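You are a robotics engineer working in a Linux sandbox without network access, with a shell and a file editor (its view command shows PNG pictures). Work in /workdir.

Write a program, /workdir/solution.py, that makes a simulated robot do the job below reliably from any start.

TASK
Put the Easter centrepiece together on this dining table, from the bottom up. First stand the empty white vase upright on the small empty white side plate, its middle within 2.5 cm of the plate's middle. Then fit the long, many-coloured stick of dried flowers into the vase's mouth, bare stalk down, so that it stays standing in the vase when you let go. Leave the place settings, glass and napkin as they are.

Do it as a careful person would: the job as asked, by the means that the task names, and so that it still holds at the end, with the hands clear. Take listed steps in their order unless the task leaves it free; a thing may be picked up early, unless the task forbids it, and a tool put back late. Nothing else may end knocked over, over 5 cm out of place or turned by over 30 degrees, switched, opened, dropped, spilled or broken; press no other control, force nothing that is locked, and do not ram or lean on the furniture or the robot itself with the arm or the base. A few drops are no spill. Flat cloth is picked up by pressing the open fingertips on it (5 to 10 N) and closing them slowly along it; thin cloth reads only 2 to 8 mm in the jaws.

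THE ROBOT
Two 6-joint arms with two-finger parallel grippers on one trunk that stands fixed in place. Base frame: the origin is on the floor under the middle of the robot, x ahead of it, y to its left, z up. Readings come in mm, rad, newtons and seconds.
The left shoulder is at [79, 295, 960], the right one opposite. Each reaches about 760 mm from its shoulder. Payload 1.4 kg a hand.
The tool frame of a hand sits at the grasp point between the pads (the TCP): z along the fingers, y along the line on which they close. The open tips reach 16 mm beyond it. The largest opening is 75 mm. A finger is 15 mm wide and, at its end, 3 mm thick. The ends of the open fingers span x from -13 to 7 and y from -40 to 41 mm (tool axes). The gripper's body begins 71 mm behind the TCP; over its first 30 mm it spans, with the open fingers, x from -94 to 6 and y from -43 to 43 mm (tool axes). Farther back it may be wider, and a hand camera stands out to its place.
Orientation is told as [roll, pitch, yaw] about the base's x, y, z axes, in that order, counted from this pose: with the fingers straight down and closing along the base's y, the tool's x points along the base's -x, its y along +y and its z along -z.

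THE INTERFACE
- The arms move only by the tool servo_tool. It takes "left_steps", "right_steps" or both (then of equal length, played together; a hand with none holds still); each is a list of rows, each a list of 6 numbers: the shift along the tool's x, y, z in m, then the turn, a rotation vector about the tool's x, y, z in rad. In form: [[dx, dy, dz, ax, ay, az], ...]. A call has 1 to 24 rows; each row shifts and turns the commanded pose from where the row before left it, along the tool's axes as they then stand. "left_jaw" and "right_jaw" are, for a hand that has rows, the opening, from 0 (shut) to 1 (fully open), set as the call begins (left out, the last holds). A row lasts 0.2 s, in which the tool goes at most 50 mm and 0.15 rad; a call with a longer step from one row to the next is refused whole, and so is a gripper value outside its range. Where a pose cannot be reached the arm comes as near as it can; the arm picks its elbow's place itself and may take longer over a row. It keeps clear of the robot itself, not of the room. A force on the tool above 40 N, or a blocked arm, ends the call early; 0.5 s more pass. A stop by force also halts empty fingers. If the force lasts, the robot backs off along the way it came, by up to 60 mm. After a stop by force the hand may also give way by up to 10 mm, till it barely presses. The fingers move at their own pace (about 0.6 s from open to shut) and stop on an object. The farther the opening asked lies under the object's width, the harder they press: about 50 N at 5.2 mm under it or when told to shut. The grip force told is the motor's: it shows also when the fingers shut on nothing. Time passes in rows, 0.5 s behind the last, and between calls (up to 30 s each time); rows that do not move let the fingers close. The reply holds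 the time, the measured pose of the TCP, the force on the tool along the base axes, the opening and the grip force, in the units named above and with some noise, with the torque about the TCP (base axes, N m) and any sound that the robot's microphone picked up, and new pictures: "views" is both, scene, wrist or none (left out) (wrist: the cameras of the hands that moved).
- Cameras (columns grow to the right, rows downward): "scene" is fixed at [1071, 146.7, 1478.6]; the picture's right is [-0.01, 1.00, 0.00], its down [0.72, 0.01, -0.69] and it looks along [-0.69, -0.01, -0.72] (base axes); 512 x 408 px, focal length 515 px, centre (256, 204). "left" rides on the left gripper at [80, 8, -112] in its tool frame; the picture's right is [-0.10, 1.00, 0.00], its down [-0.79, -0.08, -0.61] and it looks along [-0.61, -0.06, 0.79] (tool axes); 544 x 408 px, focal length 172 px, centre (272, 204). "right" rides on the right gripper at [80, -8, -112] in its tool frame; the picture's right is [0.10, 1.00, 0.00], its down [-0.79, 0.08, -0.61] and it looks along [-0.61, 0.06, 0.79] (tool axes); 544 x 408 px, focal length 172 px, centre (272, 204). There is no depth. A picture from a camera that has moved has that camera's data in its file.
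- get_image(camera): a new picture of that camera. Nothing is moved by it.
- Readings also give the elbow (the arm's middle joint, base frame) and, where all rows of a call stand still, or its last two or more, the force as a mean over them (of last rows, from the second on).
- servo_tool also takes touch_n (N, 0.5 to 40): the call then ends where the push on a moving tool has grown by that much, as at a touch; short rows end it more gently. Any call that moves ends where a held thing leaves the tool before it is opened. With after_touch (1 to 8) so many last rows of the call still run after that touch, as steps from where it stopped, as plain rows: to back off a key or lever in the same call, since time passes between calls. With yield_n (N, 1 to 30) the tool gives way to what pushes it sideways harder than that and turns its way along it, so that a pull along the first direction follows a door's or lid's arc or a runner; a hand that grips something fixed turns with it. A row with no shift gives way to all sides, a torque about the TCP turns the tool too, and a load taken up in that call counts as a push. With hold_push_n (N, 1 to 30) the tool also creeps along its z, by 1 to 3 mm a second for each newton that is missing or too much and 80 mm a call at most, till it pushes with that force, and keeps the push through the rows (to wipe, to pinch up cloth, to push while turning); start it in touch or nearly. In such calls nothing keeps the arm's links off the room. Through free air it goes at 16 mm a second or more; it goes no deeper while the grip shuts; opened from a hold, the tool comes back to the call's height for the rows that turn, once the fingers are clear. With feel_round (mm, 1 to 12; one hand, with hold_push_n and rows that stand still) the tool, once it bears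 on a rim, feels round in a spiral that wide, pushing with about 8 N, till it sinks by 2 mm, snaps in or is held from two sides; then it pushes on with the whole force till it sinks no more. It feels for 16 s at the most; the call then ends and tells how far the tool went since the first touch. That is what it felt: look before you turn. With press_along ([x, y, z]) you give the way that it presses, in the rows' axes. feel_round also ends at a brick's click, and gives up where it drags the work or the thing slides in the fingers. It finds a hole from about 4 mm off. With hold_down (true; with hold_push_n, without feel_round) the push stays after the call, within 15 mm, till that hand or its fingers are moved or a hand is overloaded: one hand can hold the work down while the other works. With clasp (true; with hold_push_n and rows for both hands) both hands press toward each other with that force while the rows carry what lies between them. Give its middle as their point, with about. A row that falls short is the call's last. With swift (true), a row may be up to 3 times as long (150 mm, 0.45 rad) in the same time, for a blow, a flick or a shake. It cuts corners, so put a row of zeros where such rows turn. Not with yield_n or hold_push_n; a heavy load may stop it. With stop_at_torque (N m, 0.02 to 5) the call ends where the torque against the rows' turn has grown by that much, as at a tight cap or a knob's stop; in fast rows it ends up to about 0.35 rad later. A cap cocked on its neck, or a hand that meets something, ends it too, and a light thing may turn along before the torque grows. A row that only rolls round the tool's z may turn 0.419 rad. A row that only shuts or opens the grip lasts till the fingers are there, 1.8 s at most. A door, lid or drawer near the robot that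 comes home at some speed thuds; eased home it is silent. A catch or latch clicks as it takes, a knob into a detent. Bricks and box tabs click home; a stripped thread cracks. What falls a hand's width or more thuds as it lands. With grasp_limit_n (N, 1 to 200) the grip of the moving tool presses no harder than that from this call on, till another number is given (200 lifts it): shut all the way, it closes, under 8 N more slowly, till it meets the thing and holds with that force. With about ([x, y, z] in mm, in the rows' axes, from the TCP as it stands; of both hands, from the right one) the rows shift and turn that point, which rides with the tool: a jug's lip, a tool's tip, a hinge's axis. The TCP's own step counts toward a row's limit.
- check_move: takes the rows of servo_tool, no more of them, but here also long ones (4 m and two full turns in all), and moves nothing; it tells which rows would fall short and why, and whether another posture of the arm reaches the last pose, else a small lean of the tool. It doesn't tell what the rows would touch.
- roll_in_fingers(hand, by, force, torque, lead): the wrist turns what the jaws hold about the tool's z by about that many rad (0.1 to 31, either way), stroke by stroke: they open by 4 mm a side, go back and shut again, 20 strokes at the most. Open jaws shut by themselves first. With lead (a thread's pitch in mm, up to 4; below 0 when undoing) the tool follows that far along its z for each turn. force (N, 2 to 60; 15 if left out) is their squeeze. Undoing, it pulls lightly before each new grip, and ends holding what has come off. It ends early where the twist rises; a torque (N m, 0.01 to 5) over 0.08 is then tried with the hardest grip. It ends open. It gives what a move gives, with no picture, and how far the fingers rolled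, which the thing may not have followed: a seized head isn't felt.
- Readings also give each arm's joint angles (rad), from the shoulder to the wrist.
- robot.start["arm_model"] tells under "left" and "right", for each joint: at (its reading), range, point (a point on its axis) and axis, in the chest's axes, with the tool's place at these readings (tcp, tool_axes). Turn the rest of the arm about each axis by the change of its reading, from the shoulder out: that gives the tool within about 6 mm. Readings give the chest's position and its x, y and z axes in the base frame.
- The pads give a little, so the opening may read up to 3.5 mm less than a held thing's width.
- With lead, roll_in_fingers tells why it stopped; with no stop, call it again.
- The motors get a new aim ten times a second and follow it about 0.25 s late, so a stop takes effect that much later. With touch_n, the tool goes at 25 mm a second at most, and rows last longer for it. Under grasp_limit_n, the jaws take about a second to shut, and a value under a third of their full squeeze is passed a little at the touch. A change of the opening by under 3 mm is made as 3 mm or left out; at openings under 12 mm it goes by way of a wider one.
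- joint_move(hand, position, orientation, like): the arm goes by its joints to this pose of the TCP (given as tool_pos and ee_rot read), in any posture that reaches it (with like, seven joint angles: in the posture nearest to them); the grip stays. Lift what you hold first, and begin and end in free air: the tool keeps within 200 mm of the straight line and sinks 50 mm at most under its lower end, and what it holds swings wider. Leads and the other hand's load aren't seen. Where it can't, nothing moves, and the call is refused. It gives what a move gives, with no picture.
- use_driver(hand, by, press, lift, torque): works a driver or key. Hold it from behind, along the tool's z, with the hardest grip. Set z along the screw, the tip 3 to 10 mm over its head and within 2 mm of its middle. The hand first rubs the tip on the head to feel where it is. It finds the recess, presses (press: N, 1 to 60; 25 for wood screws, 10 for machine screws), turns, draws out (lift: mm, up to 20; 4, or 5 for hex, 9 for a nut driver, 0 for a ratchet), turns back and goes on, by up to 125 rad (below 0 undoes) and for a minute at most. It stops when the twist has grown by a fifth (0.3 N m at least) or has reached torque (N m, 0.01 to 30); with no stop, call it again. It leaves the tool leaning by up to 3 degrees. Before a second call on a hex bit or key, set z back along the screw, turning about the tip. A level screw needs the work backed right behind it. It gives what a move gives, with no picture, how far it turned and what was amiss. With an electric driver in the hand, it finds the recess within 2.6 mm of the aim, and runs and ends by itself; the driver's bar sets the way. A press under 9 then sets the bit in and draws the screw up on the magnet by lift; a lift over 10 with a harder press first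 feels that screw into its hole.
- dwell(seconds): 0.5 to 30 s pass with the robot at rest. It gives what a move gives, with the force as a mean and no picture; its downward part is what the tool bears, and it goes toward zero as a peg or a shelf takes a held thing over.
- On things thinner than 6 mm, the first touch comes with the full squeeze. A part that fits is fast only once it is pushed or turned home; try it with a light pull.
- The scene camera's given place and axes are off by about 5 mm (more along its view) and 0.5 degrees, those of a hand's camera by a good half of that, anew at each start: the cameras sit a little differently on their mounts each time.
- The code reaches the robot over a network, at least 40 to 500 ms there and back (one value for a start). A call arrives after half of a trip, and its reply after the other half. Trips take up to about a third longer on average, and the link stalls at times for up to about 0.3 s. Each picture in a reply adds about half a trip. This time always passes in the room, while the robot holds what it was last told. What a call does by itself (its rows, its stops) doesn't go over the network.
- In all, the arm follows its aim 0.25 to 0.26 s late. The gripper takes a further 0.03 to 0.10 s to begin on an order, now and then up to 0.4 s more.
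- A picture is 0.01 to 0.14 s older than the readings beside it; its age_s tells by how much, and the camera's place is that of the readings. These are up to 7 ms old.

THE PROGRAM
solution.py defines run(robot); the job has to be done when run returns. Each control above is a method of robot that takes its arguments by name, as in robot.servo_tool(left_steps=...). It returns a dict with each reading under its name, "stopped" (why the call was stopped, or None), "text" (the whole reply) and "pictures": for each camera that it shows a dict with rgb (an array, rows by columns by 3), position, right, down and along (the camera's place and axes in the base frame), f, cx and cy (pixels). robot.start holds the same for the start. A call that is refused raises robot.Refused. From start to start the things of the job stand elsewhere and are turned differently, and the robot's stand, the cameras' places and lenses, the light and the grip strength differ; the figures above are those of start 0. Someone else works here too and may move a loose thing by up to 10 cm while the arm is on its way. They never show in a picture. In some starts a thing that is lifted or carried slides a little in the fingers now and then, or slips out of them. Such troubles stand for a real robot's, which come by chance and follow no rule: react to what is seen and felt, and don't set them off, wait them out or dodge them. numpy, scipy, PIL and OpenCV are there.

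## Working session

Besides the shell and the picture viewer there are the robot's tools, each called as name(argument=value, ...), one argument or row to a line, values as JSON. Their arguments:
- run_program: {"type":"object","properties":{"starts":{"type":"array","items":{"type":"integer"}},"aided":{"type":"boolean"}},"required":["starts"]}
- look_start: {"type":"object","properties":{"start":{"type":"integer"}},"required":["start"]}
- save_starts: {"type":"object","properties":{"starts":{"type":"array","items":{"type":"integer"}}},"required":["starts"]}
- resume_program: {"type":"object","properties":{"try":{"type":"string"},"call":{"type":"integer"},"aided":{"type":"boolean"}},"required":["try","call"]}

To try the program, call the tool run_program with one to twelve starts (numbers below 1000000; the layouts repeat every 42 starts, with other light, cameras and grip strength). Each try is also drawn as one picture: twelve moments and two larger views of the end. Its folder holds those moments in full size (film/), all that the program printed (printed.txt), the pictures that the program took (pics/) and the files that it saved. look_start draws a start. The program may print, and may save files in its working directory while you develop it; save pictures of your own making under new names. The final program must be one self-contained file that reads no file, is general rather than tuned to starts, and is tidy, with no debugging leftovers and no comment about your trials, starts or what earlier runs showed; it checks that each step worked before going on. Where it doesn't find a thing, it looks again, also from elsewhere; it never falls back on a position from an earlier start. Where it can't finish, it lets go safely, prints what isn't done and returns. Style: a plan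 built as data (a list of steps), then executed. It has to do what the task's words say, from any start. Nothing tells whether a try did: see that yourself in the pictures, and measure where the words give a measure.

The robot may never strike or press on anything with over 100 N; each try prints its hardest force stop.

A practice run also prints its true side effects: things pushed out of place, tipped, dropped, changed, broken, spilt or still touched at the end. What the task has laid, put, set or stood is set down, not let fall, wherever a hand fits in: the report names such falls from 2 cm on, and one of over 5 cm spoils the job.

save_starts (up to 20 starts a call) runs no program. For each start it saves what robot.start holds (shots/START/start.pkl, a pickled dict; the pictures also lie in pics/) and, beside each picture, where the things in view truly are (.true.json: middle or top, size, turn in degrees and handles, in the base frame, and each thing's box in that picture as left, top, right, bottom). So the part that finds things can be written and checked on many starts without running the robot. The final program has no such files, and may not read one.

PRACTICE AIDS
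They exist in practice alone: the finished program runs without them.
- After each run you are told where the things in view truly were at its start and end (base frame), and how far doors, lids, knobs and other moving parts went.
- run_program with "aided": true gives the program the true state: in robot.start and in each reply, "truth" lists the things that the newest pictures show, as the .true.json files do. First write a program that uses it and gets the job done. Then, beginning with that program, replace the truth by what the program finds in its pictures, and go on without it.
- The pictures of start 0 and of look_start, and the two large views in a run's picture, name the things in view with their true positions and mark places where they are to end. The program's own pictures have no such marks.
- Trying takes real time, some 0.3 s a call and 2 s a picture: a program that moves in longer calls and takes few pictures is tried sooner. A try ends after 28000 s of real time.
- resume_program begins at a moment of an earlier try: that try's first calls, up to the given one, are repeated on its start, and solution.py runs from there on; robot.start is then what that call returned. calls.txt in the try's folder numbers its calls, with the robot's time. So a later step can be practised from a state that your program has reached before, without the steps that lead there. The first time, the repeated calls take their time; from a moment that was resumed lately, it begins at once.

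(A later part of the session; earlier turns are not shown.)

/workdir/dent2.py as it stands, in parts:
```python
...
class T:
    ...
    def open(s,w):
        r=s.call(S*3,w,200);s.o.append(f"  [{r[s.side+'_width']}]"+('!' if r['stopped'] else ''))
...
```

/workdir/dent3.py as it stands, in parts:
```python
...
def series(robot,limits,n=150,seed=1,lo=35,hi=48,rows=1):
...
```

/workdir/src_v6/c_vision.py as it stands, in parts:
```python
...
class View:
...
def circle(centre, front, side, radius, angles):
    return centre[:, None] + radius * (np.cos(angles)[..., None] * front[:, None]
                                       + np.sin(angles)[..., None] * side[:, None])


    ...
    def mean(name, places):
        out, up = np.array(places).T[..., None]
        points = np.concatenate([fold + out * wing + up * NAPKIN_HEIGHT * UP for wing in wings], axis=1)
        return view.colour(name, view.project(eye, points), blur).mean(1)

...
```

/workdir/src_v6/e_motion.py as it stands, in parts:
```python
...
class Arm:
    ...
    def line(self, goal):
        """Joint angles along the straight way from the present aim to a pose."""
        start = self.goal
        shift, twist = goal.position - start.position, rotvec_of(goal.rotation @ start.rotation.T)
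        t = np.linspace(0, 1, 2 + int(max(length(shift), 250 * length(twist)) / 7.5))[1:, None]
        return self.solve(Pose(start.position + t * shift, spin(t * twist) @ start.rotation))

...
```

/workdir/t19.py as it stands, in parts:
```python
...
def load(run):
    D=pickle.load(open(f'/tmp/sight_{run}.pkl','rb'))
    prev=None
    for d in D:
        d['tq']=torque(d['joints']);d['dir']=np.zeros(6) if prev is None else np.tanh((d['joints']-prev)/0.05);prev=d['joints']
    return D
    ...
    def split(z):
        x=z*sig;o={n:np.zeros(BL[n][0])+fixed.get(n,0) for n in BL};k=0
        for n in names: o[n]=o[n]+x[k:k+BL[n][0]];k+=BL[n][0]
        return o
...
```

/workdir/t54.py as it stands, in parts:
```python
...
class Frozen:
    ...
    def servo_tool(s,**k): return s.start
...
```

```bash
cd /workdir && for r in 057_start119 058_start101 061_start119 062_start101; do echo "## $r"; grep -v '^import\|^from' runs/$r/solution.py | tail -4; sed -E 's/ +/ /g; s/,[0-9.]+\/[0-9.]+,/,/g' runs/$r/dent.txt | cut -c1-260; done; cat runs/093*/dent.txt runs/094*/dent.txt | cut -c1-300
```

```text
## 057_start119
    for w,lim in ((28.5,1.5),(28.5,3.5),(27.5,1.5),(27.5,3.5),(26.5,1.5),(26.5,3.5)):
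        for k in range(8):
            t.open(rng.uniform(35,44));t.close(w,lim)
        t.pic()
 PX 20.1
 [39.8] 28.5@1.5>28.1/1.6,27.9/0.7 [43.9] 28.5@1.5>29.1/1.2,28.8/0.4 [35.9] 28.5@1.5>27.1/2.1,27.1/1.7 [43.2] 28.5@1.5>28.3/1.9,28.3/0.8! [37.4] 28.5@1.5>28.5/1.2,28.3/0.6! [38.4] 28.5@1.5>28.6/0.9,28.5/0.5! [42.4] 28.5@1.5>27.9/1.7,27.8/1.1 [38.9] 28.5@1.5>28
 [39.8] 28.5@3.5>28.1/0.7,28.1/1.1 [34.9] 28.5@3.5>27.0/2.2,26.8/1.4 [41.9] 28.5@3.5>27.4/2.4,27.1/1.2 [40.2] 28.5@3.5>28.3/0.7!,28.3/0.5 [38.2] 28.5@3.5>27.1/2.1,27.0/1.7 [42.0] 28.5@3.5>27.4/1.5,27.3/1.2 [37.4] 28.5@3.5>28.5/1.1,28.3/0.5! [39.4] 28.5@3.5>27.
 [35.9] 27.5@1.5>27.1/1.7!,27.1/1.7 [38.2] 27.5@1.5>26.8/7.6,27.9/0.0! [36.9] 27.5@1.5>27.9/0.1,27.9/0.1 [36.9] 27.5@1.5>28.1/0.1,28.1/0.1 [42.0] 27.5@1.5>26.1/1.2,26.1/0.6 [37.0] 27.5@1.5>28.1/0.0,28.1/0.1 [39.1] 27.5@1.5>26.2/0.8,26.2/0.6 [44.2] 27.5@1.5>26.
 [43.2] 27.5@3.5>28.2/0.0,28.2/0.0 [41.2] 27.5@3.5>26.6/0.4,26.6/0.6 [39.4] 27.5@3.5>27.4/0.1,27.4/0.1 [37.5] 27.5@3.5>28.5/0.0,28.5/0.1 [36.4] 27.5@3.5>27.4/0.0,27.4/0.1 [43.5] 27.5@3.5>28.6/0.0,28.6/0.1 [39.6] 27.5@3.5>26.6/0.4,26.6/0.2 [35.5] 27.5@3.5>26.7/
 [40.6] 26.5@1.5>25.9/1.7,25.8/0.6 [41.9] 26.5@1.5>22.8/30.5,26.6/0.1 [40.6] 26.5@1.5>25.6/0.5,25.6/0.0 [43.6] 26.5@1.5>25.8/0.3,25.6/0.3 [35.7] 26.5@1.5>26.8/0.0,26.8/0.0 [39.8] 26.5@1.5>25.1/1.2,25.1/1.4 [39.0] 26.5@1.5>27.0/0.0,27.0/0.2 [36.0] 26.5@1.5>27.0
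 [40.9] 26.5@3.5>26.2/0.3,26.2/0.1 [42.3] 26.5@3.5>27.3/0.0,27.3/0.0 [40.4] 26.5@3.5>25.5/0.4,25.3/0.2 [37.4] 26.5@3.5>25.5/0.9,25.5/0.1 [42.4] 26.5@3.5>25.1/1.8,24.8/1.0 [39.8] 26.5@3.5>26.8/0.1,26.8/0.0 [39.8] 26.5@3.5>25.2/1.4,25.1/0.6 [42.1] 26.5@3.5>27.1/
## 058_start101
    for w,lim in ((28.5,1.5),(28.5,3.5),(27.5,1.5),(27.5,3.5),(26.5,1.5),(26.5,3.5)):
        for k in range(8):
            t.open(rng.uniform(35,44));t.close(w,lim)
        t.pic()
 PX 42.4
 [40.0] 28.5@1.5>28.4/1.6,28.4/2.1! [43.4] 28.5@1.5>28.7/1.0,28.7/0.9 [36.7] 28.5@1.5>26.9/2.6!,26.9/3.2 [43.9] 28.5@1.5>29.1/1.1,29.1/1.0 [38.1] 28.5@1.5>29.2/1.0,28.6/1.5! [38.4] 28.5@1.5>28.1/7.2,28.2/0.0! [42.3] 28.5@1.5>27.4/0.3,27.4/0.5 [38.4] 28.5@1.5>2
 [39.8] 28.5@3.5>27.9/0.1,27.9/0.0 [34.9] 28.5@3.5>28.9/0.1,28.9/0.1 [41.8] 28.5@3.5>28.9/0.1,28.9/0.1 [40.0] 28.5@3.5>28.1/0.0,28.1/0.1 [38.1] 28.5@3.5>28.1/0.1,28.1/0.0 [42.0] 28.5@3.5>27.2/0.1,27.2/0.6 [38.2] 28.5@3.5>29.2/0.0,29.2/0.0 [39.3] 28.5@3.5>27.4/
 [36.4] 27.5@1.5>27.4/1.0,27.4/1.1 [38.4] 27.5@1.5>26.7/1.0,26.7/0.1 [36.7] 27.5@1.5>27.7/0.0,27.7/0.0 [37.7] 27.5@1.5>25.8/0.6,25.8/0.7 [41.8] 27.5@1.5>27.0/0.8,27.0/0.3 [38.1] 27.5@1.5>26.4/0.9,26.4/0.7 [39.3] 27.5@1.5>27.4/0.5,27.4/1.1 [43.4] 27.5@1.5>25.8/
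 [43.5] 27.5@3.5>26.0/1.5,25.8/1.3 [41.8] 27.5@3.5>27.4/0.5,27.4/0.6 [40.5] 27.5@3.5>28.4/0.0,28.4/0.1 [37.4] 27.5@3.5>25.8/1.3,25.8/1.1 [36.7] 27.5@3.5>26.9/0.5,26.9/0.5 [43.9] 27.5@3.5>26.2/0.9,26.2/1.5 [40.1] 27.5@3.5>28.1/0.0,28.1/0.0 [36.0] 27.5@3.5>26.2/
 [40.1] 26.5@1.5>25.7/2.0,25.5/1.3 [42.5] 26.5@1.5>24.8/2.0,24.8/1.8 [41.0] 26.5@1.5>26.0/0.8,26.0/0.6 [43.0] 26.5@1.5>25.3/1.1,25.3/1.4 [35.4] 26.5@1.5>26.4/0.3!,26.4/0.2 [39.4] 26.5@1.5>25.0/2.0,24.8/1.5 [38.9] 26.5@1.5>26.7/13.6,26.9/0.6 [35.9] 26.5@1.5>26.
 [41.0] 26.5@3.5>26.2/0.1,26.2/1.0 [43.2] 26.5@3.5>25.3/1.2,25.3/1.3 [40.5] 26.5@3.5>25.2/2.7,24.8/1.5 [37.7] 26.5@3.5>26.4/0.8,26.4/0.9 [42.3] 26.5@3.5>25.3/4.7,24.8/1.6 [39.8] 26.5@3.5>25.2/1.5,25.2/1.4 [39.1] 26.5@3.5>24.8/1.8,24.8/1.9 [41.8] 26.5@3.5>25.2/
## 061_start119
    for j in range(6):
        for k in range(8):
            t.open(rng.uniform(35,44));t.close(w,7.5)
        t.pic()
 PX 20.1
 [39.8] 26.8@7.5>26.2/4.9,25.8/2.5! [43.8] 26.8@7.5>26.6/2.1!,26.6/1.6 [36.6] 26.8@7.5>25.8/2.8!,25.8/2.6 [43.8] 26.8@7.5>26.7/2.2!,26.7/2.0 [37.6] 26.8@7.5>26.6/1.8!,26.6/1.5 [38.5] 26.8@7.5>27.1/1.9,27.0/1.5 [42.0] 26.8@7.5>26.8/10.2,25.5/3.7! [38.5] 26.8@7.
 [40.0] 26.8@7.5>25.9/2.6!,25.9/2.3 [34.9] 26.8@7.5>26.8/2.4,26.8/2.4! [41.9] 26.8@7.5>26.6/1.9!,26.6/2.0 [39.6] 26.8@7.5>25.9/3.0!,25.9/2.8 [37.9] 26.8@7.5>26.7/1.9!,26.7/2.1 [41.7] 26.8@7.5>27.0/2.4,27.1/2.2 [38.1] 26.8@7.5>26.8/1.8!,26.8/2.2 [38.9] 26.8@7.5
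 [36.0] 26.8@7.5>27.0/0.1,27.0/0.1 [39.0] 26.8@7.5>26.1/0.3,25.9/0.3 [37.0] 26.8@7.5>28.1/0.1,28.1/0.0 [37.0] 26.8@7.5>28.1/0.1,28.1/0.0 [42.1] 26.8@7.5>26.4/0.3,26.4/0.2 [37.4] 26.8@7.5>28.3/0.2,28.3/0.0 [39.4] 26.8@7.5>27.4/0.1,27.4/0.1 [43.4] 26.8@7.5>28.5/
 [43.5] 26.8@7.5>25.8/0.8,25.6/0.4 [41.7] 26.8@7.5>26.8/0.0,26.8/0.0 [39.8] 26.8@7.5>27.9/0.1,27.9/0.0 [37.9] 26.8@7.5>26.6/0.4,26.6/0.1 [36.4] 26.8@7.5>27.8/0.1,27.8/0.1 [43.6] 26.8@7.5>25.8/0.2,25.8/0.2 [39.8] 26.8@7.5>28.1/0.1,28.1/0.0 [36.0] 26.8@7.5>27.1/
 [41.1] 26.8@7.5>26.7/0.0,26.7/0.3 [41.7] 26.8@7.5>26.7/0.4,26.7/0.1 [40.6] 26.8@7.5>25.8/0.6,25.8/1.1 [43.8] 26.8@7.5>25.9/0.2,25.8/0.1 [34.8] 26.8@7.5>26.4/0.6,26.4/0.3 [39.4] 26.8@7.5>26.6/0.2,26.6/0.9 [39.4] 26.8@7.5>26.6/0.1,26.6/0.1 [35.5] 26.8@7.5>26.7/
 [40.6] 26.8@7.5>27.8/0.0,27.8/0.1 [42.8] 26.8@7.5>28.3/0.0,28.3/0.1 [40.4] 26.8@7.5>28.5/0.1,28.5/0.0 [37.5] 26.8@7.5>28.5/0.1,28.5/0.0 [42.4] 26.8@7.5>27.4/0.0,27.4/0.2 [39.4] 26.8@7.5>27.6/0.0,27.6/0.1 [39.6] 26.8@7.5>28.1/0.0,28.1/0.2 [42.1] 26.8@7.5>27.8/
## 062_start101
    for j in range(6):
        for k in range(8):
            t.open(rng.uniform(35,44));t.close(w,7.5)
        t.pic()
 PX 42.4
 [40.0] 28.0@7.5>26.5/3.8!,26.5/3.9 [43.5] 28.0@7.5>26.5/3.4!,26.7/2.9 [36.7] 28.0@7.5>26.5/3.4!,26.5/3.3 [43.5] 28.0@7.5>26.9/3.1!,26.9/3.1 [37.9] 28.0@7.5>27.9/7.1,27.0/2.8 [38.9] 28.0@7.5>27.9/2.7,27.9/2.0! [42.8] 28.0@7.5>26.5/4.1!,26.5/3.4 [38.4] 28.0@7.5
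 [40.5] 28.0@7.5>26.5/3.1!,26.5/3.0 [35.5] 28.0@7.5>27.5/2.6,27.5/2.7 [41.5] 28.0@7.5>27.0/5.4,26.7/3.7! [39.8] 28.0@7.5>26.5/3.9!,26.5/3.9 [37.6] 28.0@7.5>26.9/3.1!,26.9/3.1 [41.8] 28.0@7.5>27.9/2.2!,28.2/0.0 [37.2] 28.0@7.5>27.4/0.5,27.4/0.2 [39.3] 28.0@7.5>
 [36.4] 28.0@7.5>27.4/0.2,27.4/0.0 [38.4] 28.0@7.5>29.4/0.1,29.4/0.1 [36.4] 28.0@7.5>29.4/0.1,29.4/0.1 [37.4] 28.0@7.5>27.4/0.1,27.4/0.0 [41.5] 28.0@7.5>29.6/0.0,29.6/0.1 [37.6] 28.0@7.5>28.7/0.0,28.7/0.1 [39.8] 28.0@7.5>27.9/0.1,27.9/0.1 [43.9] 28.0@7.5>27.9/
 [43.9] 28.0@7.5>28.9/0.1,28.9/0.0 [41.8] 28.0@7.5>27.0/0.9,27.0/0.5 [40.0] 28.0@7.5>28.2/0.0,28.2/0.2 [37.2] 28.0@7.5>28.9/0.0,28.9/0.1 [36.9] 28.0@7.5>27.9/0.0,27.9/0.1 [43.9] 28.0@7.5>29.2/0.0,29.2/0.1 [39.3] 28.0@7.5>27.5/0.0,27.5/0.0 [36.6] 28.0@7.5>29.6/
 [40.5] 28.0@7.5>28.6/0.1,28.6/0.1 [41.7] 28.0@7.5>29.6/0.0,29.6/0.0 [40.6] 28.0@7.5>29.2/0.1,29.2/0.0 [43.4] 28.0@7.5>28.2/0.1,28.2/0.1 [35.4] 28.0@7.5>29.2/0.0,29.2/0.1 [39.3] 28.0@7.5>29.2/0.0,29.2/0.1 [39.3] 28.0@7.5>27.4/0.3,27.4/0.4 [35.4] 28.0@7.5>29.6/
 [40.6] 28.0@7.5>27.5/0.1,27.5/0.1 [42.7] 28.0@7.5>29.6/0.0,29.6/0.0 [40.6] 28.0@7.5>28.7/0.0,28.7/0.1 [37.7] 28.0@7.5>28.7/0.2,28.7/0.1 [42.8] 28.0@7.5>26.9/0.3,26.9/0.3 [40.0] 28.0@7.5>27.9/0.0,27.9/0.1 [40.0] 28.0@7.5>28.6/0.0,28.6/0.0 [41.7] 28.0@7.5>29.6/
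([500.0, 12.0, 775.0], -135.0, 0) 19.39678330105829
16,2,50: | STOP the pose is out of reachz34.6 y-4.4 x-1 47.8/0.1 F[-0.7, -0.3, -2.3]
16,4,50: | STOP the pose is out of reachz34.9 y-4.6 x-1 15.6/0.0 F[1.7, 0.0, -1.9]
20,3,50: | STOP the pose is out of reachz34.9 y-4.6 x-1 15.6/0.0 F[1.4, 0.3, -2.5]
12.5,3,50: | STOP the pose is out of reachz37.7 y-3.6 x-1 19.7/0.1 F[-0.2, 0.9, -2.5]
16,3,-100: | STOP the pose is out of reachz38.6 y-3.1 x-1 12.7/0.1 F[8.0, -0.6, 0.1]
16,3,100: | STOP the pose is out of reachz38.1 y-3.4 x-0 15.6/0.2 F[0.9, 0.5, -0.2]
([500.0, 12.0, 775.0], -135.0, 0) 19.39678330105829
16,2,50: | z18.5 y-6.4 x-1 15.6/0.1 F[-7.0, 2.7, 2.3] | z15.9 y-6.3 x-1 15.8/0.1 F[-10.1, 3.9, 3.9] | z14.9 y-9.3 x17 15.8/0.4 F[-12.3, 1.8, 2.5] | STOP the pose is out of reachz14.9 y-9.3 x17 15.8/0.4 F[-12.3, 1.8, 2.5]
16,4,50: | STOP the pose is out of reachz17.8 y-8.0 x19 15.6/0.4 F[-12.2, 1.9, 1.0]
20,3,50: | STOP the pose is out of reachz18.1 y-7.8 x19 15.6/0.0 F[-7.9, 1.4, 2.3]
12.5,3,50: | STOP the pose is out of reachz19.0 y-7.5 x19 19.7/0.0 F[-6.0, 0.6, -0.5]
16,3,-100: | STOP the pose is out of reachz20.0 y-6.6 x18 12.7/0.1 F[-1.0, 0.1, 0.2]
16,3,100: | STOP the pose is out of reachz19.9 y-6.6 x18 15.6/0.1 F[0.2, -0.6, 0.5]
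```

```bash
cd /workdir && python3 - <<'E'
import pickle,numpy as np,collections
L=pickle.load(open(f'runs/068_start101/series.pkl','rb'))
c=[e[-1][-1][1]+np.mean([t[2] for t in e[-1][-2:]])/1.26 for e in L]
rows=[]
for i,e in enumerate(L):
    tr=e[-1];c0=np.median(c[max(0,i-3):i]) if i else 30.5
    for a,b in zip(tr,tr[1:]):
        if b[0]: rows.append((i,a[1]-c0,a[2],a[1]-b[1],b[2]))
rows=np.array(rows);print(len(rows),sorted(collections.Counter(np.round(rows[:,3],1).tolist()).items()))
print(np.round(rows[(rows[:,3]<2.65)|(rows[:,3]>3.3)],1))
for lo,hi in((-3,0.5),(0.5,1.5),(1.5,2.5),(2.5,4),(4,20)): print(lo,hi,((rows[:,1]>lo)&(rows[:,1]<=hi)).sum())
for e in L[59:63]: print(round(e[1],1),' '.join(f'{t[0]:.1f}>{t[1]}/{t[2]}'+'!'*t[3] for t in e[-1]))
E
cat runs/087*/dent.txt runs/088*/dent.txt | cut -c1-420; sed -E 's/ +/ /g; s/\[[0-9.]+\] 0.0@1>[0-9.]+\/[0-9.]+!?,[0-9.]+\/[0-9.]+!?,//g' runs/059*/dent.txt runs/060*/dent.txt
```

```text
191 [(2.0, 1), (2.4, 2), (2.5, 1), (2.7, 15), (2.8, 19), (2.9, 89), (3.0, 23), (3.1, 36), (3.3, 1), (3.4, 1), (3.6, 3)]
[[ 2.   0.5  0.1  2.4  0. ]
 [30.   0.8  0.   2.5  1.9]
 [32.   0.8  0.   3.6  2.8]
 [44.  -0.   0.   3.6  3.2]
 [55.  -0.   0.2  3.4  2.3]
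 [61.   1.   0.2  2.   0.1]
 [78.  -0.2  0.2  3.3  4.7]
 [80.   0.9  0.2  3.6  2.6]
 [88.   0.6  0.2  2.4  0.1]]
-3 0.5 9
0.5 1.5 25
1.5 2.5 36
2.5 4 41
4 20 80
31.1 0.0>30.9/0.0 28.8>28.1/0.3 0.0>28.1/0.5
31.8 0.0>32.0/0.1 29.9>29.1/0.0 27.0>26.2/1.2 0.0>26.2/1.2
31.5 0.0>31.3/0.0 29.2>28.2/0.2 26.1>26.2/0.1 24.1>23.1/1.1 0.0>23.1/1.0
31.0 0.0>31.3/0.0 29.2>28.2/0.0 26.1>25.2/0.0 23.1>22.4/2.1 0.0>22.4/1.7
27.5: | z0.1 33.6/0.1 | z16.3 27.6/0.0([494.0, 15.0, 776.0], -133.0, 0) | z3.7 27.4/0.1 | F3 z-4.1 27.4/0.0 | F6 z-5.6 27.1/0.1 | F9 z-6.5 26.9/0.0 | ([500.0, 9.0, 775.0], -133.0, 3) | F0 z-3.5 27.4/0.3 | up z15.5 27.4/0.0([495.0, 8.0, 775.0], -136.0, 3)
27: | z-2.3 34.3/0.1 | z15.9 27.4/0.0([492.0, 10.0, 775.0], -133.0, 3) | z-3.0 26.6/0.1 | F3 z-4.6 26.6/0.1 | F6 z-5.8 26.4/0.1 | F9 z-6.3 26.4/0.0 | ([496.0, 5.0, 775.0], -135.0, 4) | F0 z-3.5 26.6/0.3 | up z15.9 26.6/0.0([493.0, 6.0, 775.0], -136.0, 3)
26.5: | z-0.6 33.6/0.1 | z16.1 26.6/0.0([489.0, 8.0, 775.0], -134.0, 3) | z1.4 26.6/0.0 | F3 z-4.3 26.6/0.1 | F6 z-5.5 26.4/0.2 | F9 z-6.2 26.4/0.1 | ([494.0, 4.0, 775.0], -136.0, 3) | F0 z-3.4 26.6/0.5 | up z14.7 26.6/0.1([493.0, 4.0, 775.0], -137.0, 3)
26: | z-2.1 33.6/0.0 | z16.2 25.7/0.0([490.0, 6.0, 775.0], -134.0, 3) | z2.9 25.7/0.0 | F3 z-3.9 25.9/1.6 | F6 z-5.4 25.4/0.0 | F9 z-6.6 25.4/0.1 | ([495.0, 2.0, 775.0], -137.0, 4) | F0 z-3.5 25.7/0.1 | up z18.6 25.7/0.0([491.0, 3.0, 775.0], -137.0, 3)
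25.5: | z-2.3 33.6/0.0 | z15.8 25.7/0.1([488.0, 5.0, 775.0], -135.0, 3) | z2.9 25.9/0.7 | F3 z-4.5 25.9/0.4 | F6 z-5.7 25.7/0.0 | F9 z-6.4 25.4/0.0 | ([493.0, 1.0, 775.0], -136.0, 4) | F0 z-3.5 25.7/0.4 | up z16.2 25.7/0.1([489.0, 2.0, 775.0], -137.0, 3)
27.5: | z23.3 y7.3 27.6/0.2([500.0, 12.0, 775.0], -135.0, 0) | z24.3 y3.8 27.6/0.1 | z19.2 y1.5 27.6/0.0 | z15.4 y0.3 27.6/0.0 | z12.2 y-1.7 27.8/0.3 | z11.4 y-3.7 27.8/0.9 | z5.2 y-5.1 27.8/0.3 | z2.0 y-5.8 27.8/0.1 | z-0.1 y-5.7 27.8/0.5 | z-2.5 y-5.4 27.8/0.6 | z-4.1 y-4.7 27.8/0.3 | z-4.3 y-4.7 27.6/0.0 | z-4.9 y-3.7 27.6/0.1 | z-5.1 y-3.7 27.6/0.1 | z-5.3 y-3.4 27.6/0.1 | ([503.0, 9.0, 776.0], -136.0, 1) | F0 z-
27: | z25.3 y4.9 26.9/0.1([499.0, 10.0, 776.0], -134.0, 0) | z27.4 y1.7 26.9/0.0 | z20.8 y0.3 26.9/0.1 | z15.7 y-0.4 26.9/0.0 | z13.0 y-1.7 26.9/0.3 | z12.4 y-4.0 26.9/1.1 | z11.1 y-5.9 26.9/0.6 | z4.2 y-6.3 27.1/1.9 | z0.6 y-6.5 26.9/1.0 | z-0.1 y-6.5 26.9/0.5 | z-4.1 y-4.7 26.9/0.7 | z-4.5 y-4.4 26.9/0.1 | z-4.6 y-4.4 26.9/0.2 | z-5.1 y-3.7 26.9/0.0 | z-5.0 y-3.9 26.9/0.1 | ([502.0, 9.0, 776.0], -136.0, 3) | F0 z-3
26.5: | z27.4 y4.6 26.9/0.1([494.0, 11.0, 776.0], -134.0, 0) | z28.6 y1.4 26.9/0.1 | z23.2 y-1.6 26.9/0.0 | z17.6 y-0.6 26.9/0.1 | z15.3 y-3.1 26.9/0.0 | z11.7 y-4.7 26.9/0.7 | z11.3 y-6.2 26.9/0.1 | z0.2 y-4.9 26.4/0.3 | z-1.6 y-4.6 26.4/0.2 | z-3.0 y-3.3 26.4/0.6 | z-4.1 y-2.2 26.2/0.1 | z-4.4 y-2.0 26.2/0.0 | z-5.0 y-1.8 26.2/0.0 | z-5.2 y-1.6 26.2/0.0 | z-5.4 y-1.4 26.2/0.1 | ([499.0, 6.0, 775.0], -135.0, 3) | F0
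 PX 20.1
 27.9/0.7 25.5/2.6 27.8/1.0 27.9/1.0 25.5/2.9 27.0/1.7 28.2/1.0 27.4/1.6 PX 24.3
 24.4/5.2 26.8/1.4 27.1/1.4 28.3/0.7 25.9/2.9 27.1/0.9 25.8/3.2 24.6/5.5 PX 23.2
 26.8/2.1 27.1/1.3 28.3/1.1 27.4/1.8 26.8/1.4 24.4/5.0 25.9/2.9 25.6/3.5 PX 23.8
 27.8/1.0 27.1/2.1 28.3/0.1 28.5/0.6 27.8/1.4 27.9/1.2 27.1/0.9 27.4/1.2 PX 24.8
 27.6/1.3 24.3/5.7 27.4/1.4 24.4/5.2 22.1/5.1 25.2/1.1 24.8/2.4 23.6/3.5 PX 21.4
 25.6/1.2 22.1/4.9 25.2/1.7 24.4/1.5 24.8/1.6 25.1/1.3 25.3/1.4 22.2/5.5 PX 22.3
 24.6/1.6 24.9/1.2 20.4/5.3 26.7/1.5 22.3/1.3 22.6/0.5 0.0/11.8! 0.0/0.0 PX 8.7
 0.0/42.5 0.0/42.0 0.0/25.4 0.0/10.3 0.0/9.2 0.0/10.7 0.0/18.0 0.0/3.3 PX 11.2
 PX 42.4
 27.0/2.9 29.2/0.9 29.4/0.9 26.5/3.8 28.9/1.6 29.1/1.3 29.2/1.0 29.4/0.8 PX 42.0
 28.7/1.6 29.1/1.5 29.2/1.2 27.0/3.2 27.0/3.3 26.7/3.6 28.9/2.3 25.5/5.6 PX 41.5
 27.2/2.3 29.4/1.3 29.6/1.1 28.7/1.6 29.9/0.5 26.9/3.0 26.5/3.8 28.7/2.0 PX 41.8
 29.1/1.5 29.2/1.1 28.6/1.4 28.9/2.0 26.9/3.2 26.9/3.2 29.9/0.8 30.1/0.3 PX 41.7
 24.8/4.0 24.7/4.5 27.9/1.0 28.1/1.1 28.2/0.5 27.5/1.4 26.2/2.2 25.7/3.8 PX 39.7
 27.9/1.2 28.1/1.1 28.2/1.3 27.5/1.4 27.7/1.4 27.9/0.9 28.1/1.3 25.8/3.1 PX 39.0
 27.9/0.7 25.7/3.0 24.3/5.2 27.5/1.6 27.9/1.4 28.1/0.0 26.7/1.5 27.0/1.5 PX 37.3
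 27.4/1.4 27.5/1.2 27.9/1.0 27.2/1.4 27.4/1.1 26.0/2.9 25.7/3.7 27.0/1.6 PX 37.8
```

```bash
cd /workdir && cat > ph.py <<'E'
import pickle,numpy as np,cv2
runs=('063_start119','065_start119','064_start101','066_start101','091_start209','092_start211')
img=np.full((150*len(runs),900,3),255,np.uint8)
for j,r in enumerate(runs):
    L=pickle.load(open(f'runs/{r}/series.pkl','rb'))
    c=np.array([e[-1][-1][1]+e[-1][-1][2]/1.26 for e in L]);w=np.array([e[-1][-1][1] for e in L])
    ds=[]
    for i,e in enumerate(L):
        last=max([0]+ds);pre=c[max(last,i-6):i];c0=np.median(pre) if len(pre) else c[i]
        dent=i>0 and np.median(c[i:i+4])<c0-1.3 and c[i]<c0-1.2
        if dent: ds.append(i);print(r,i,e[0],f'gap {e[1]-c0:.1f} c {c0:.1f}->{np.median(c[i:i+4]):.1f}',[(round(t[0],1),)+tuple(t[1:]) for t in e[-1][:3]],'prev',L[i-1][0],[tuple(t[1:]) for t in L[i-1][-1]][:3])
        x=int((e[1]-c0)*35);y=150*j+140-int(np.clip(c0-w[i],0,8)*16)
        cv2.circle(img,(x,y),6 if dent else 3,(0,0,255) if dent else (200,0,0) if e[0]<1.5 else (0,150,0),-1)
    cv2.putText(img,r,(2,150*j+15),0,0.45,(0,0,0));cv2.line(img,(0,150*j+140),(900,150*j+140),(0,0,0))
for g in range(0,26,5): cv2.line(img,(g*35,0),(g*35,900),(200,200,200))
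cv2.imwrite('ph.png',img)
E
python3 ph.py
```

```text
063_start119 11 2.5 gap 9.0 c 27.9->26.1 [(1.8, 25.3, 4.8), (2.9, 24.8, 2.3), (3.9, 24.8, 2.0)] prev 2.5 [(26.6, 2.8), (26.2, 1.9), (26.2, 1.8)]
063_start119 23 2.5 gap 17.5 c 27.5->25.6 [(2.2, 24.8, 5.8), (3.3, 24.1, 2.8), (4.3, 24.1, 3.5)] prev 2.5 [(26.2, 2.1), (26.2, 2.0), (26.2, 2.2)]
063_start119 25 2.5 gap 20.0 c 27.0->21.8 [(2.2, 26.6, 1.4), (3.8, 20.2, 6.0), (4.9, 20.2, 5.4)] prev 2.5 [(23.1, 15.6), (23.2, 5.6), (23.2, 5.6)]
063_start119 26 2.5 gap 16.2 c 25.0->18.6 [(2.3, 20.4, 2.8), (3.7, 0.0, 23.0), (4.9, 0.0, 22.9)] prev 2.5 [(26.6, 1.4), (20.2, 6.0), (20.2, 5.4)]
065_start119 21 2 gap 17.6 c 27.4->25.6 [(2.5, 24.8, 9.3), (4.5, 25.1, 0.1), (7.7, 25.2, 0.6)] prev 1 [(23.8, 6.4), (23.6, 5.4), (23.6, 5.3)]
065_start119 92 1 gap 19.7 c 24.2->19.3 [(3.7, 0.0, 24.4), (5.2, 0.0, 23.7), (8.6, 0.0, 24.3)] prev 2 [(23.6, 2.0), (24.0, 0.0), (24.0, 0.0)]
064_start101 41 2.5 gap 13.9 c 29.1->25.3 [(2.6, 23.6, 14.2), (4.2, 19.9, 4.2), (5.1, 20.1, 6.7)] prev 2.5 [(27.0, 12.3), (25.3, 4.8), (25.3, 4.6)]
064_start101 83 2.5 gap 21.4 c 23.8->1.2 [(2.3, 18.0, 1.8), (3.3, 0.5, 0.1), (4.2, 0.7, 0.5)] prev 2.5 [(22.3, 1.8), (22.3, 1.5), (22.3, 1.4)]
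066_start101 28 1 gap 12.9 c 29.7->26.2 [(2.2, 26.5, 12.9), (4.1, 27.4, 0.0), (7.3, 27.4, 0.1)] prev 2 [(27.0, 19.0), (27.9, 2.2), (27.9, 1.8)]
066_start101 29 2 gap 15.1 c 27.5->26.1 [(2.1, 24.7, 2.0), (3.5, 24.7, 1.8), (6.6, 24.7, 1.8)] prev 1 [(26.5, 12.9), (27.4, 0.0), (27.4, 0.1)]
066_start101 77 2 gap 17.9 c 25.5->24.0 [(2.2, 22.8, 1.4), (3.5, 22.8, 1.7), (6.7, 22.8, 1.6)] prev 1 [(24.7, 11.5), (25.3, 0.1), (25.3, 0.0)]
066_start101 89 2 gap 17.5 c 24.9->21.5 [(2.7, 21.1, 6.8), (4.5, 19.9, 39.8), (7.7, 22.3, 0.1)] prev 1 [(24.7, 1.2), (24.7, 1.2), (24.7, 1.5)]
091_start209 2 2.0 gap 18.8 c 28.8->27.4 [(2.0, 27.1, 1.5), (3.5, 23.0, 5.7)] prev 1.6 [(28.1, 0.9), (28.1, 1.5)]
091_start209 38 2.0 gap 20.6 c 27.4->25.4 [(2.1, 24.7, 9.6), (3.6, 23.5, 3.1)] prev 1.6 [(24.7, 13.3), (23.0, 4.5)]
091_start209 40 1.6 gap 19.0 c 27.0->24.4 [(2.5, 24.0, 1.9), (4.5, 21.1, 4.2)] prev 1.3 [(27.4, 1.0), (27.4, 0.8)]
091_start209 42 1.3 gap 22.3 c 24.6->21.2 [(2.8, 21.8, 6.7), (4.7, 18.7, 3.1)] prev 2.0 [(22.8, 2.3), (22.8, 2.5)]
092_start211 45 1.3 gap 17.6 c 30.2->28.7 [(2.2, 27.4, 2.5), (4.2, 24.3, 5.3)] prev 2.0 [(29.0, 1.5), (29.0, 1.7)]
092_start211 104 2.0 gap 18.3 c 28.6->27.2 [(2.7, 26.6, 15.1), (4.8, 22.7, 5.2)] prev 1.6 [(28.6, 0.6), (28.6, 0.8)]
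092_start211 106 1.6 gap 13.1 c 33.8->27.2 [(2.3, 25.9, 1.4), (3.8, 25.9, 1.6)] prev 1.3 [(39.7, 1.0), (39.7, 1.3)]
```

View /workdir/ph.png

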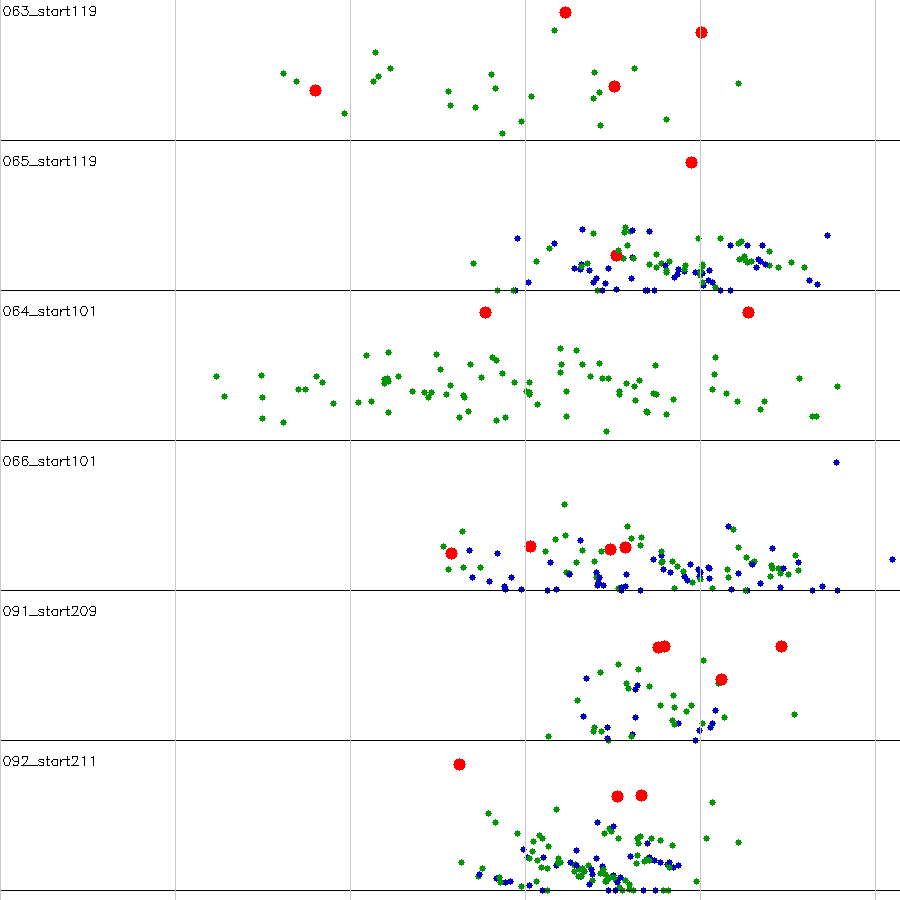

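```bash
cd /workdir && python3 - <<'E'
import pickle,numpy as np,glob,re
for f in sorted(glob.glob('runs/09[5-8]*/log.pkl')):
    L=pickle.load(open(f,'rb'))
    d=[b[2]['clock']-a[2]['clock'] for a,b in zip(L,L[1:]) if len(b[1])==1 and list(b[1].values())[0]==[[0.]*6]]
    st=[l.split()[0] for l in open(f[:-7]+'dev.txt') if 'straddle' in l]
    print(f[5:-8],round(np.median(d),2),st[-3:])
E
cat > tc.py <<'E'
import sys,pickle;sys.path.insert(0,"/workdir")
import numpy as np
S=[[0.]*6]
def g(r,c0): return (round(r['clock']-c0,1),r['left_width'],r['left_finger_force'])
def probe(robot):
    out=open('dent.txt','w')
    for name,rows,right in (('still',S,None),('1mm',[[1e-3,0,0,0,0,0]],None),('-1mm',[[-1e-3,0,0,0,0,0]],None),('2x',[[1e-3,0,0,0,0,0],[-1e-3,0,0,0,0,0]],None),('right',S,[[0,0,-2e-3,0,0,0]]),('rot',[[0,0,0,0,0,0.004]],None),('rot',[[0,0,0,0,0,-0.004]],None)):
        r=robot.servo_tool(left_steps=S,left_jaw=55/75,grasp_limit_n=200);c0=r['clock'];o=[g(r,c0)]
        r=robot.servo_tool(left_steps=rows,left_jaw=0.,grasp_limit_n=1,**({'right_steps':right} if right else {}));o.append(g(r,c0))
        for k in range(5): r=robot.servo_tool(left_steps=S) if name[0]!='-' else robot.dwell(seconds=0.5);o.append(g(r,c0))
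        print(name,*o,file=out)
    for k in range(2):
        r=robot.servo_tool(left_steps=S,left_jaw=55/75,grasp_limit_n=200);c0=r['clock'];o=[g(r,c0)]
        r=robot.servo_tool(left_steps=[[1e-3*(-1)**k,0,0,0,0,0]],left_jaw=0.,grasp_limit_n=1);o.append(g(r,c0))
        for j in range(12):
            r=robot.check_move(left_steps=S) if k else robot.get_image(camera='left')
            o.append(g(r,c0) if 'left_width' in r else list(r) if j==0 else r.get('clock'))
        print(k,*o,file=out)
    robot.servo_tool(left_steps=S,left_jaw=55/75,grasp_limit_n=200)
E
cat > solution.py <<'E'
import sys;sys.path.insert(0,"/workdir")
from tc import *
def run(robot): probe(robot)
E
```

```text
095_start208 0.8 ['#11', '#57']
095_start209 0.8 ['#10', '#54']
095_start213 0.8 ['#91', '#153', '#427']
095_start216 1.0 ['#10', '#57']
095_start217 0.9 ['#11', '#34', '#80']
095_start218 0.8 ['#19', '#85']
096_start208 0.8 ['#56', '#100', '#129']
096_start209 0.8 ['#79', '#115', '#139']
096_start216 1.0 ['#34', '#82', '#112']
098_start121 0.8 ['#30', '#52', '#112']
098_start123 0.9 ['#36', '#56', '#100']
098_start124 1.1 ['#10', '#55']
098_start126 0.95 ['#10', '#57']
098_start127 0.75 ['#11', '#55']
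098_start128 1.0 ['#92', '#121', '#148']
```

```bash
cd /workdir && ls && cat tc.py && cat solution.py && wc -l src/*.py
```

```text
__pycache__
band.py
band2.py
band3.py
band4.py
build.sh
collect.py
core.py
cyc.py
dent.py
dent2.py
dent3.py
dev.py
dev_inj.py
devlib.py
devvis.py
dg.sh
dl.py
final.py
gl.py
good_v1.py
good_v6.py
kin.py
lib.py
lk.py
m.png
mock.py
mont.py
o3.txt
o4.txt
ph.png
ph.py
pics
pv.py
replay.py
runs
ser.py
ser2.py
ser3.py
ser4.py
shots
show.py
sm.sh
solution.py
src
src_v3
src_v5
src_v6
ss.sh
start0
t1.py
t10.py
t11.py
t12.py
t13.py
t14.py
t15.py
t16.py
t17.py
t18.py
t19.py
t2.py
t20.py
t21.py
t22.py
t23.py
t24.py
t25.py
t26.py
t27.py
t28.py
t29.py
t3.py
t30.py
t31.py
t32.py
t33.py
t34.py
t35.py
t36.py
t37.py
t38.py
t39.py
t4.py
t40.py
t41.py
t42.py
t43.py
t44.py
t45.py
t46.py
t47.py
t48.py
t49.py
t5.py
t50.py
t51.py
t52.py
t53.py
t54.py
t6.py
t7.py
t8.py
t9.py
tc.py
track.py
v
v2.py
v3.py
v4.py
wedge.py
zl.py
import sys,pickle;sys.path.insert(0,"/workdir")
import numpy as np
S=[[0.]*6]
def g(r,c0): return (round(r['clock']-c0,1),r['left_width'],r['left_finger_force'])
def probe(robot):
    out=open('dent.txt','w')
    for name,rows,right in (('still',S,None),('1mm',[[1e-3,0,0,0,0,0]],None),('-1mm',[[-1e-3,0,0,0,0,0]],None),('2x',[[1e-3,0,0,0,0,0],[-1e-3,0,0,0,0,0]],None),('right',S,[[0,0,-2e-3,0,0,0]]),('rot',[[0,0,0,0,0,0.004]],None),('rot',[[0,0,0,0,0,-0.004]],None)):
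        r=robot.servo_tool(left_steps=S,left_jaw=55/75,grasp_limit_n=200);c0=r['clock'];o=[g(r,c0)]
        r=robot.servo_tool(left_steps=rows,left_jaw=0.,grasp_limit_n=1,**({'right_steps':right} if right else {}));o.append(g(r,c0))
        for k in range(5): r=robot.servo_tool(left_steps=S) if name[0]!='-' else robot.dwell(seconds=0.5);o.append(g(r,c0))
        print(name,*o,file=out)
    for k in range(2):
        r=robot.servo_tool(left_steps=S,left_jaw=55/75,grasp_limit_n=200);c0=r['clock'];o=[g(r,c0)]
        r=robot.servo_tool(left_steps=[[1e-3*(-1)**k,0,0,0,0,0]],left_jaw=0.,grasp_limit_n=1);o.append(g(r,c0))
        for j in range(12):
            r=robot.check_move(left_steps=S) if k else robot.get_image(camera='left')
            o.append(g(r,c0) if 'left_width' in r else list(r) if j==0 else r.get('clock'))
        print(k,*o,file=out)
    robot.servo_tool(left_steps=S,left_jaw=55/75,grasp_limit_n=200)
import sys;sys.path.insert(0,"/workdir")
from tc import *
def run(robot): probe(robot)
  128 src/a_head.py
   63 src/b_kinematics.py
  348 src/c_vision.py
  146 src/d_rig.py
  162 src/e_motion.py
  358 src/f_planning.py
  418 src/g_job.py
 1623 total
```

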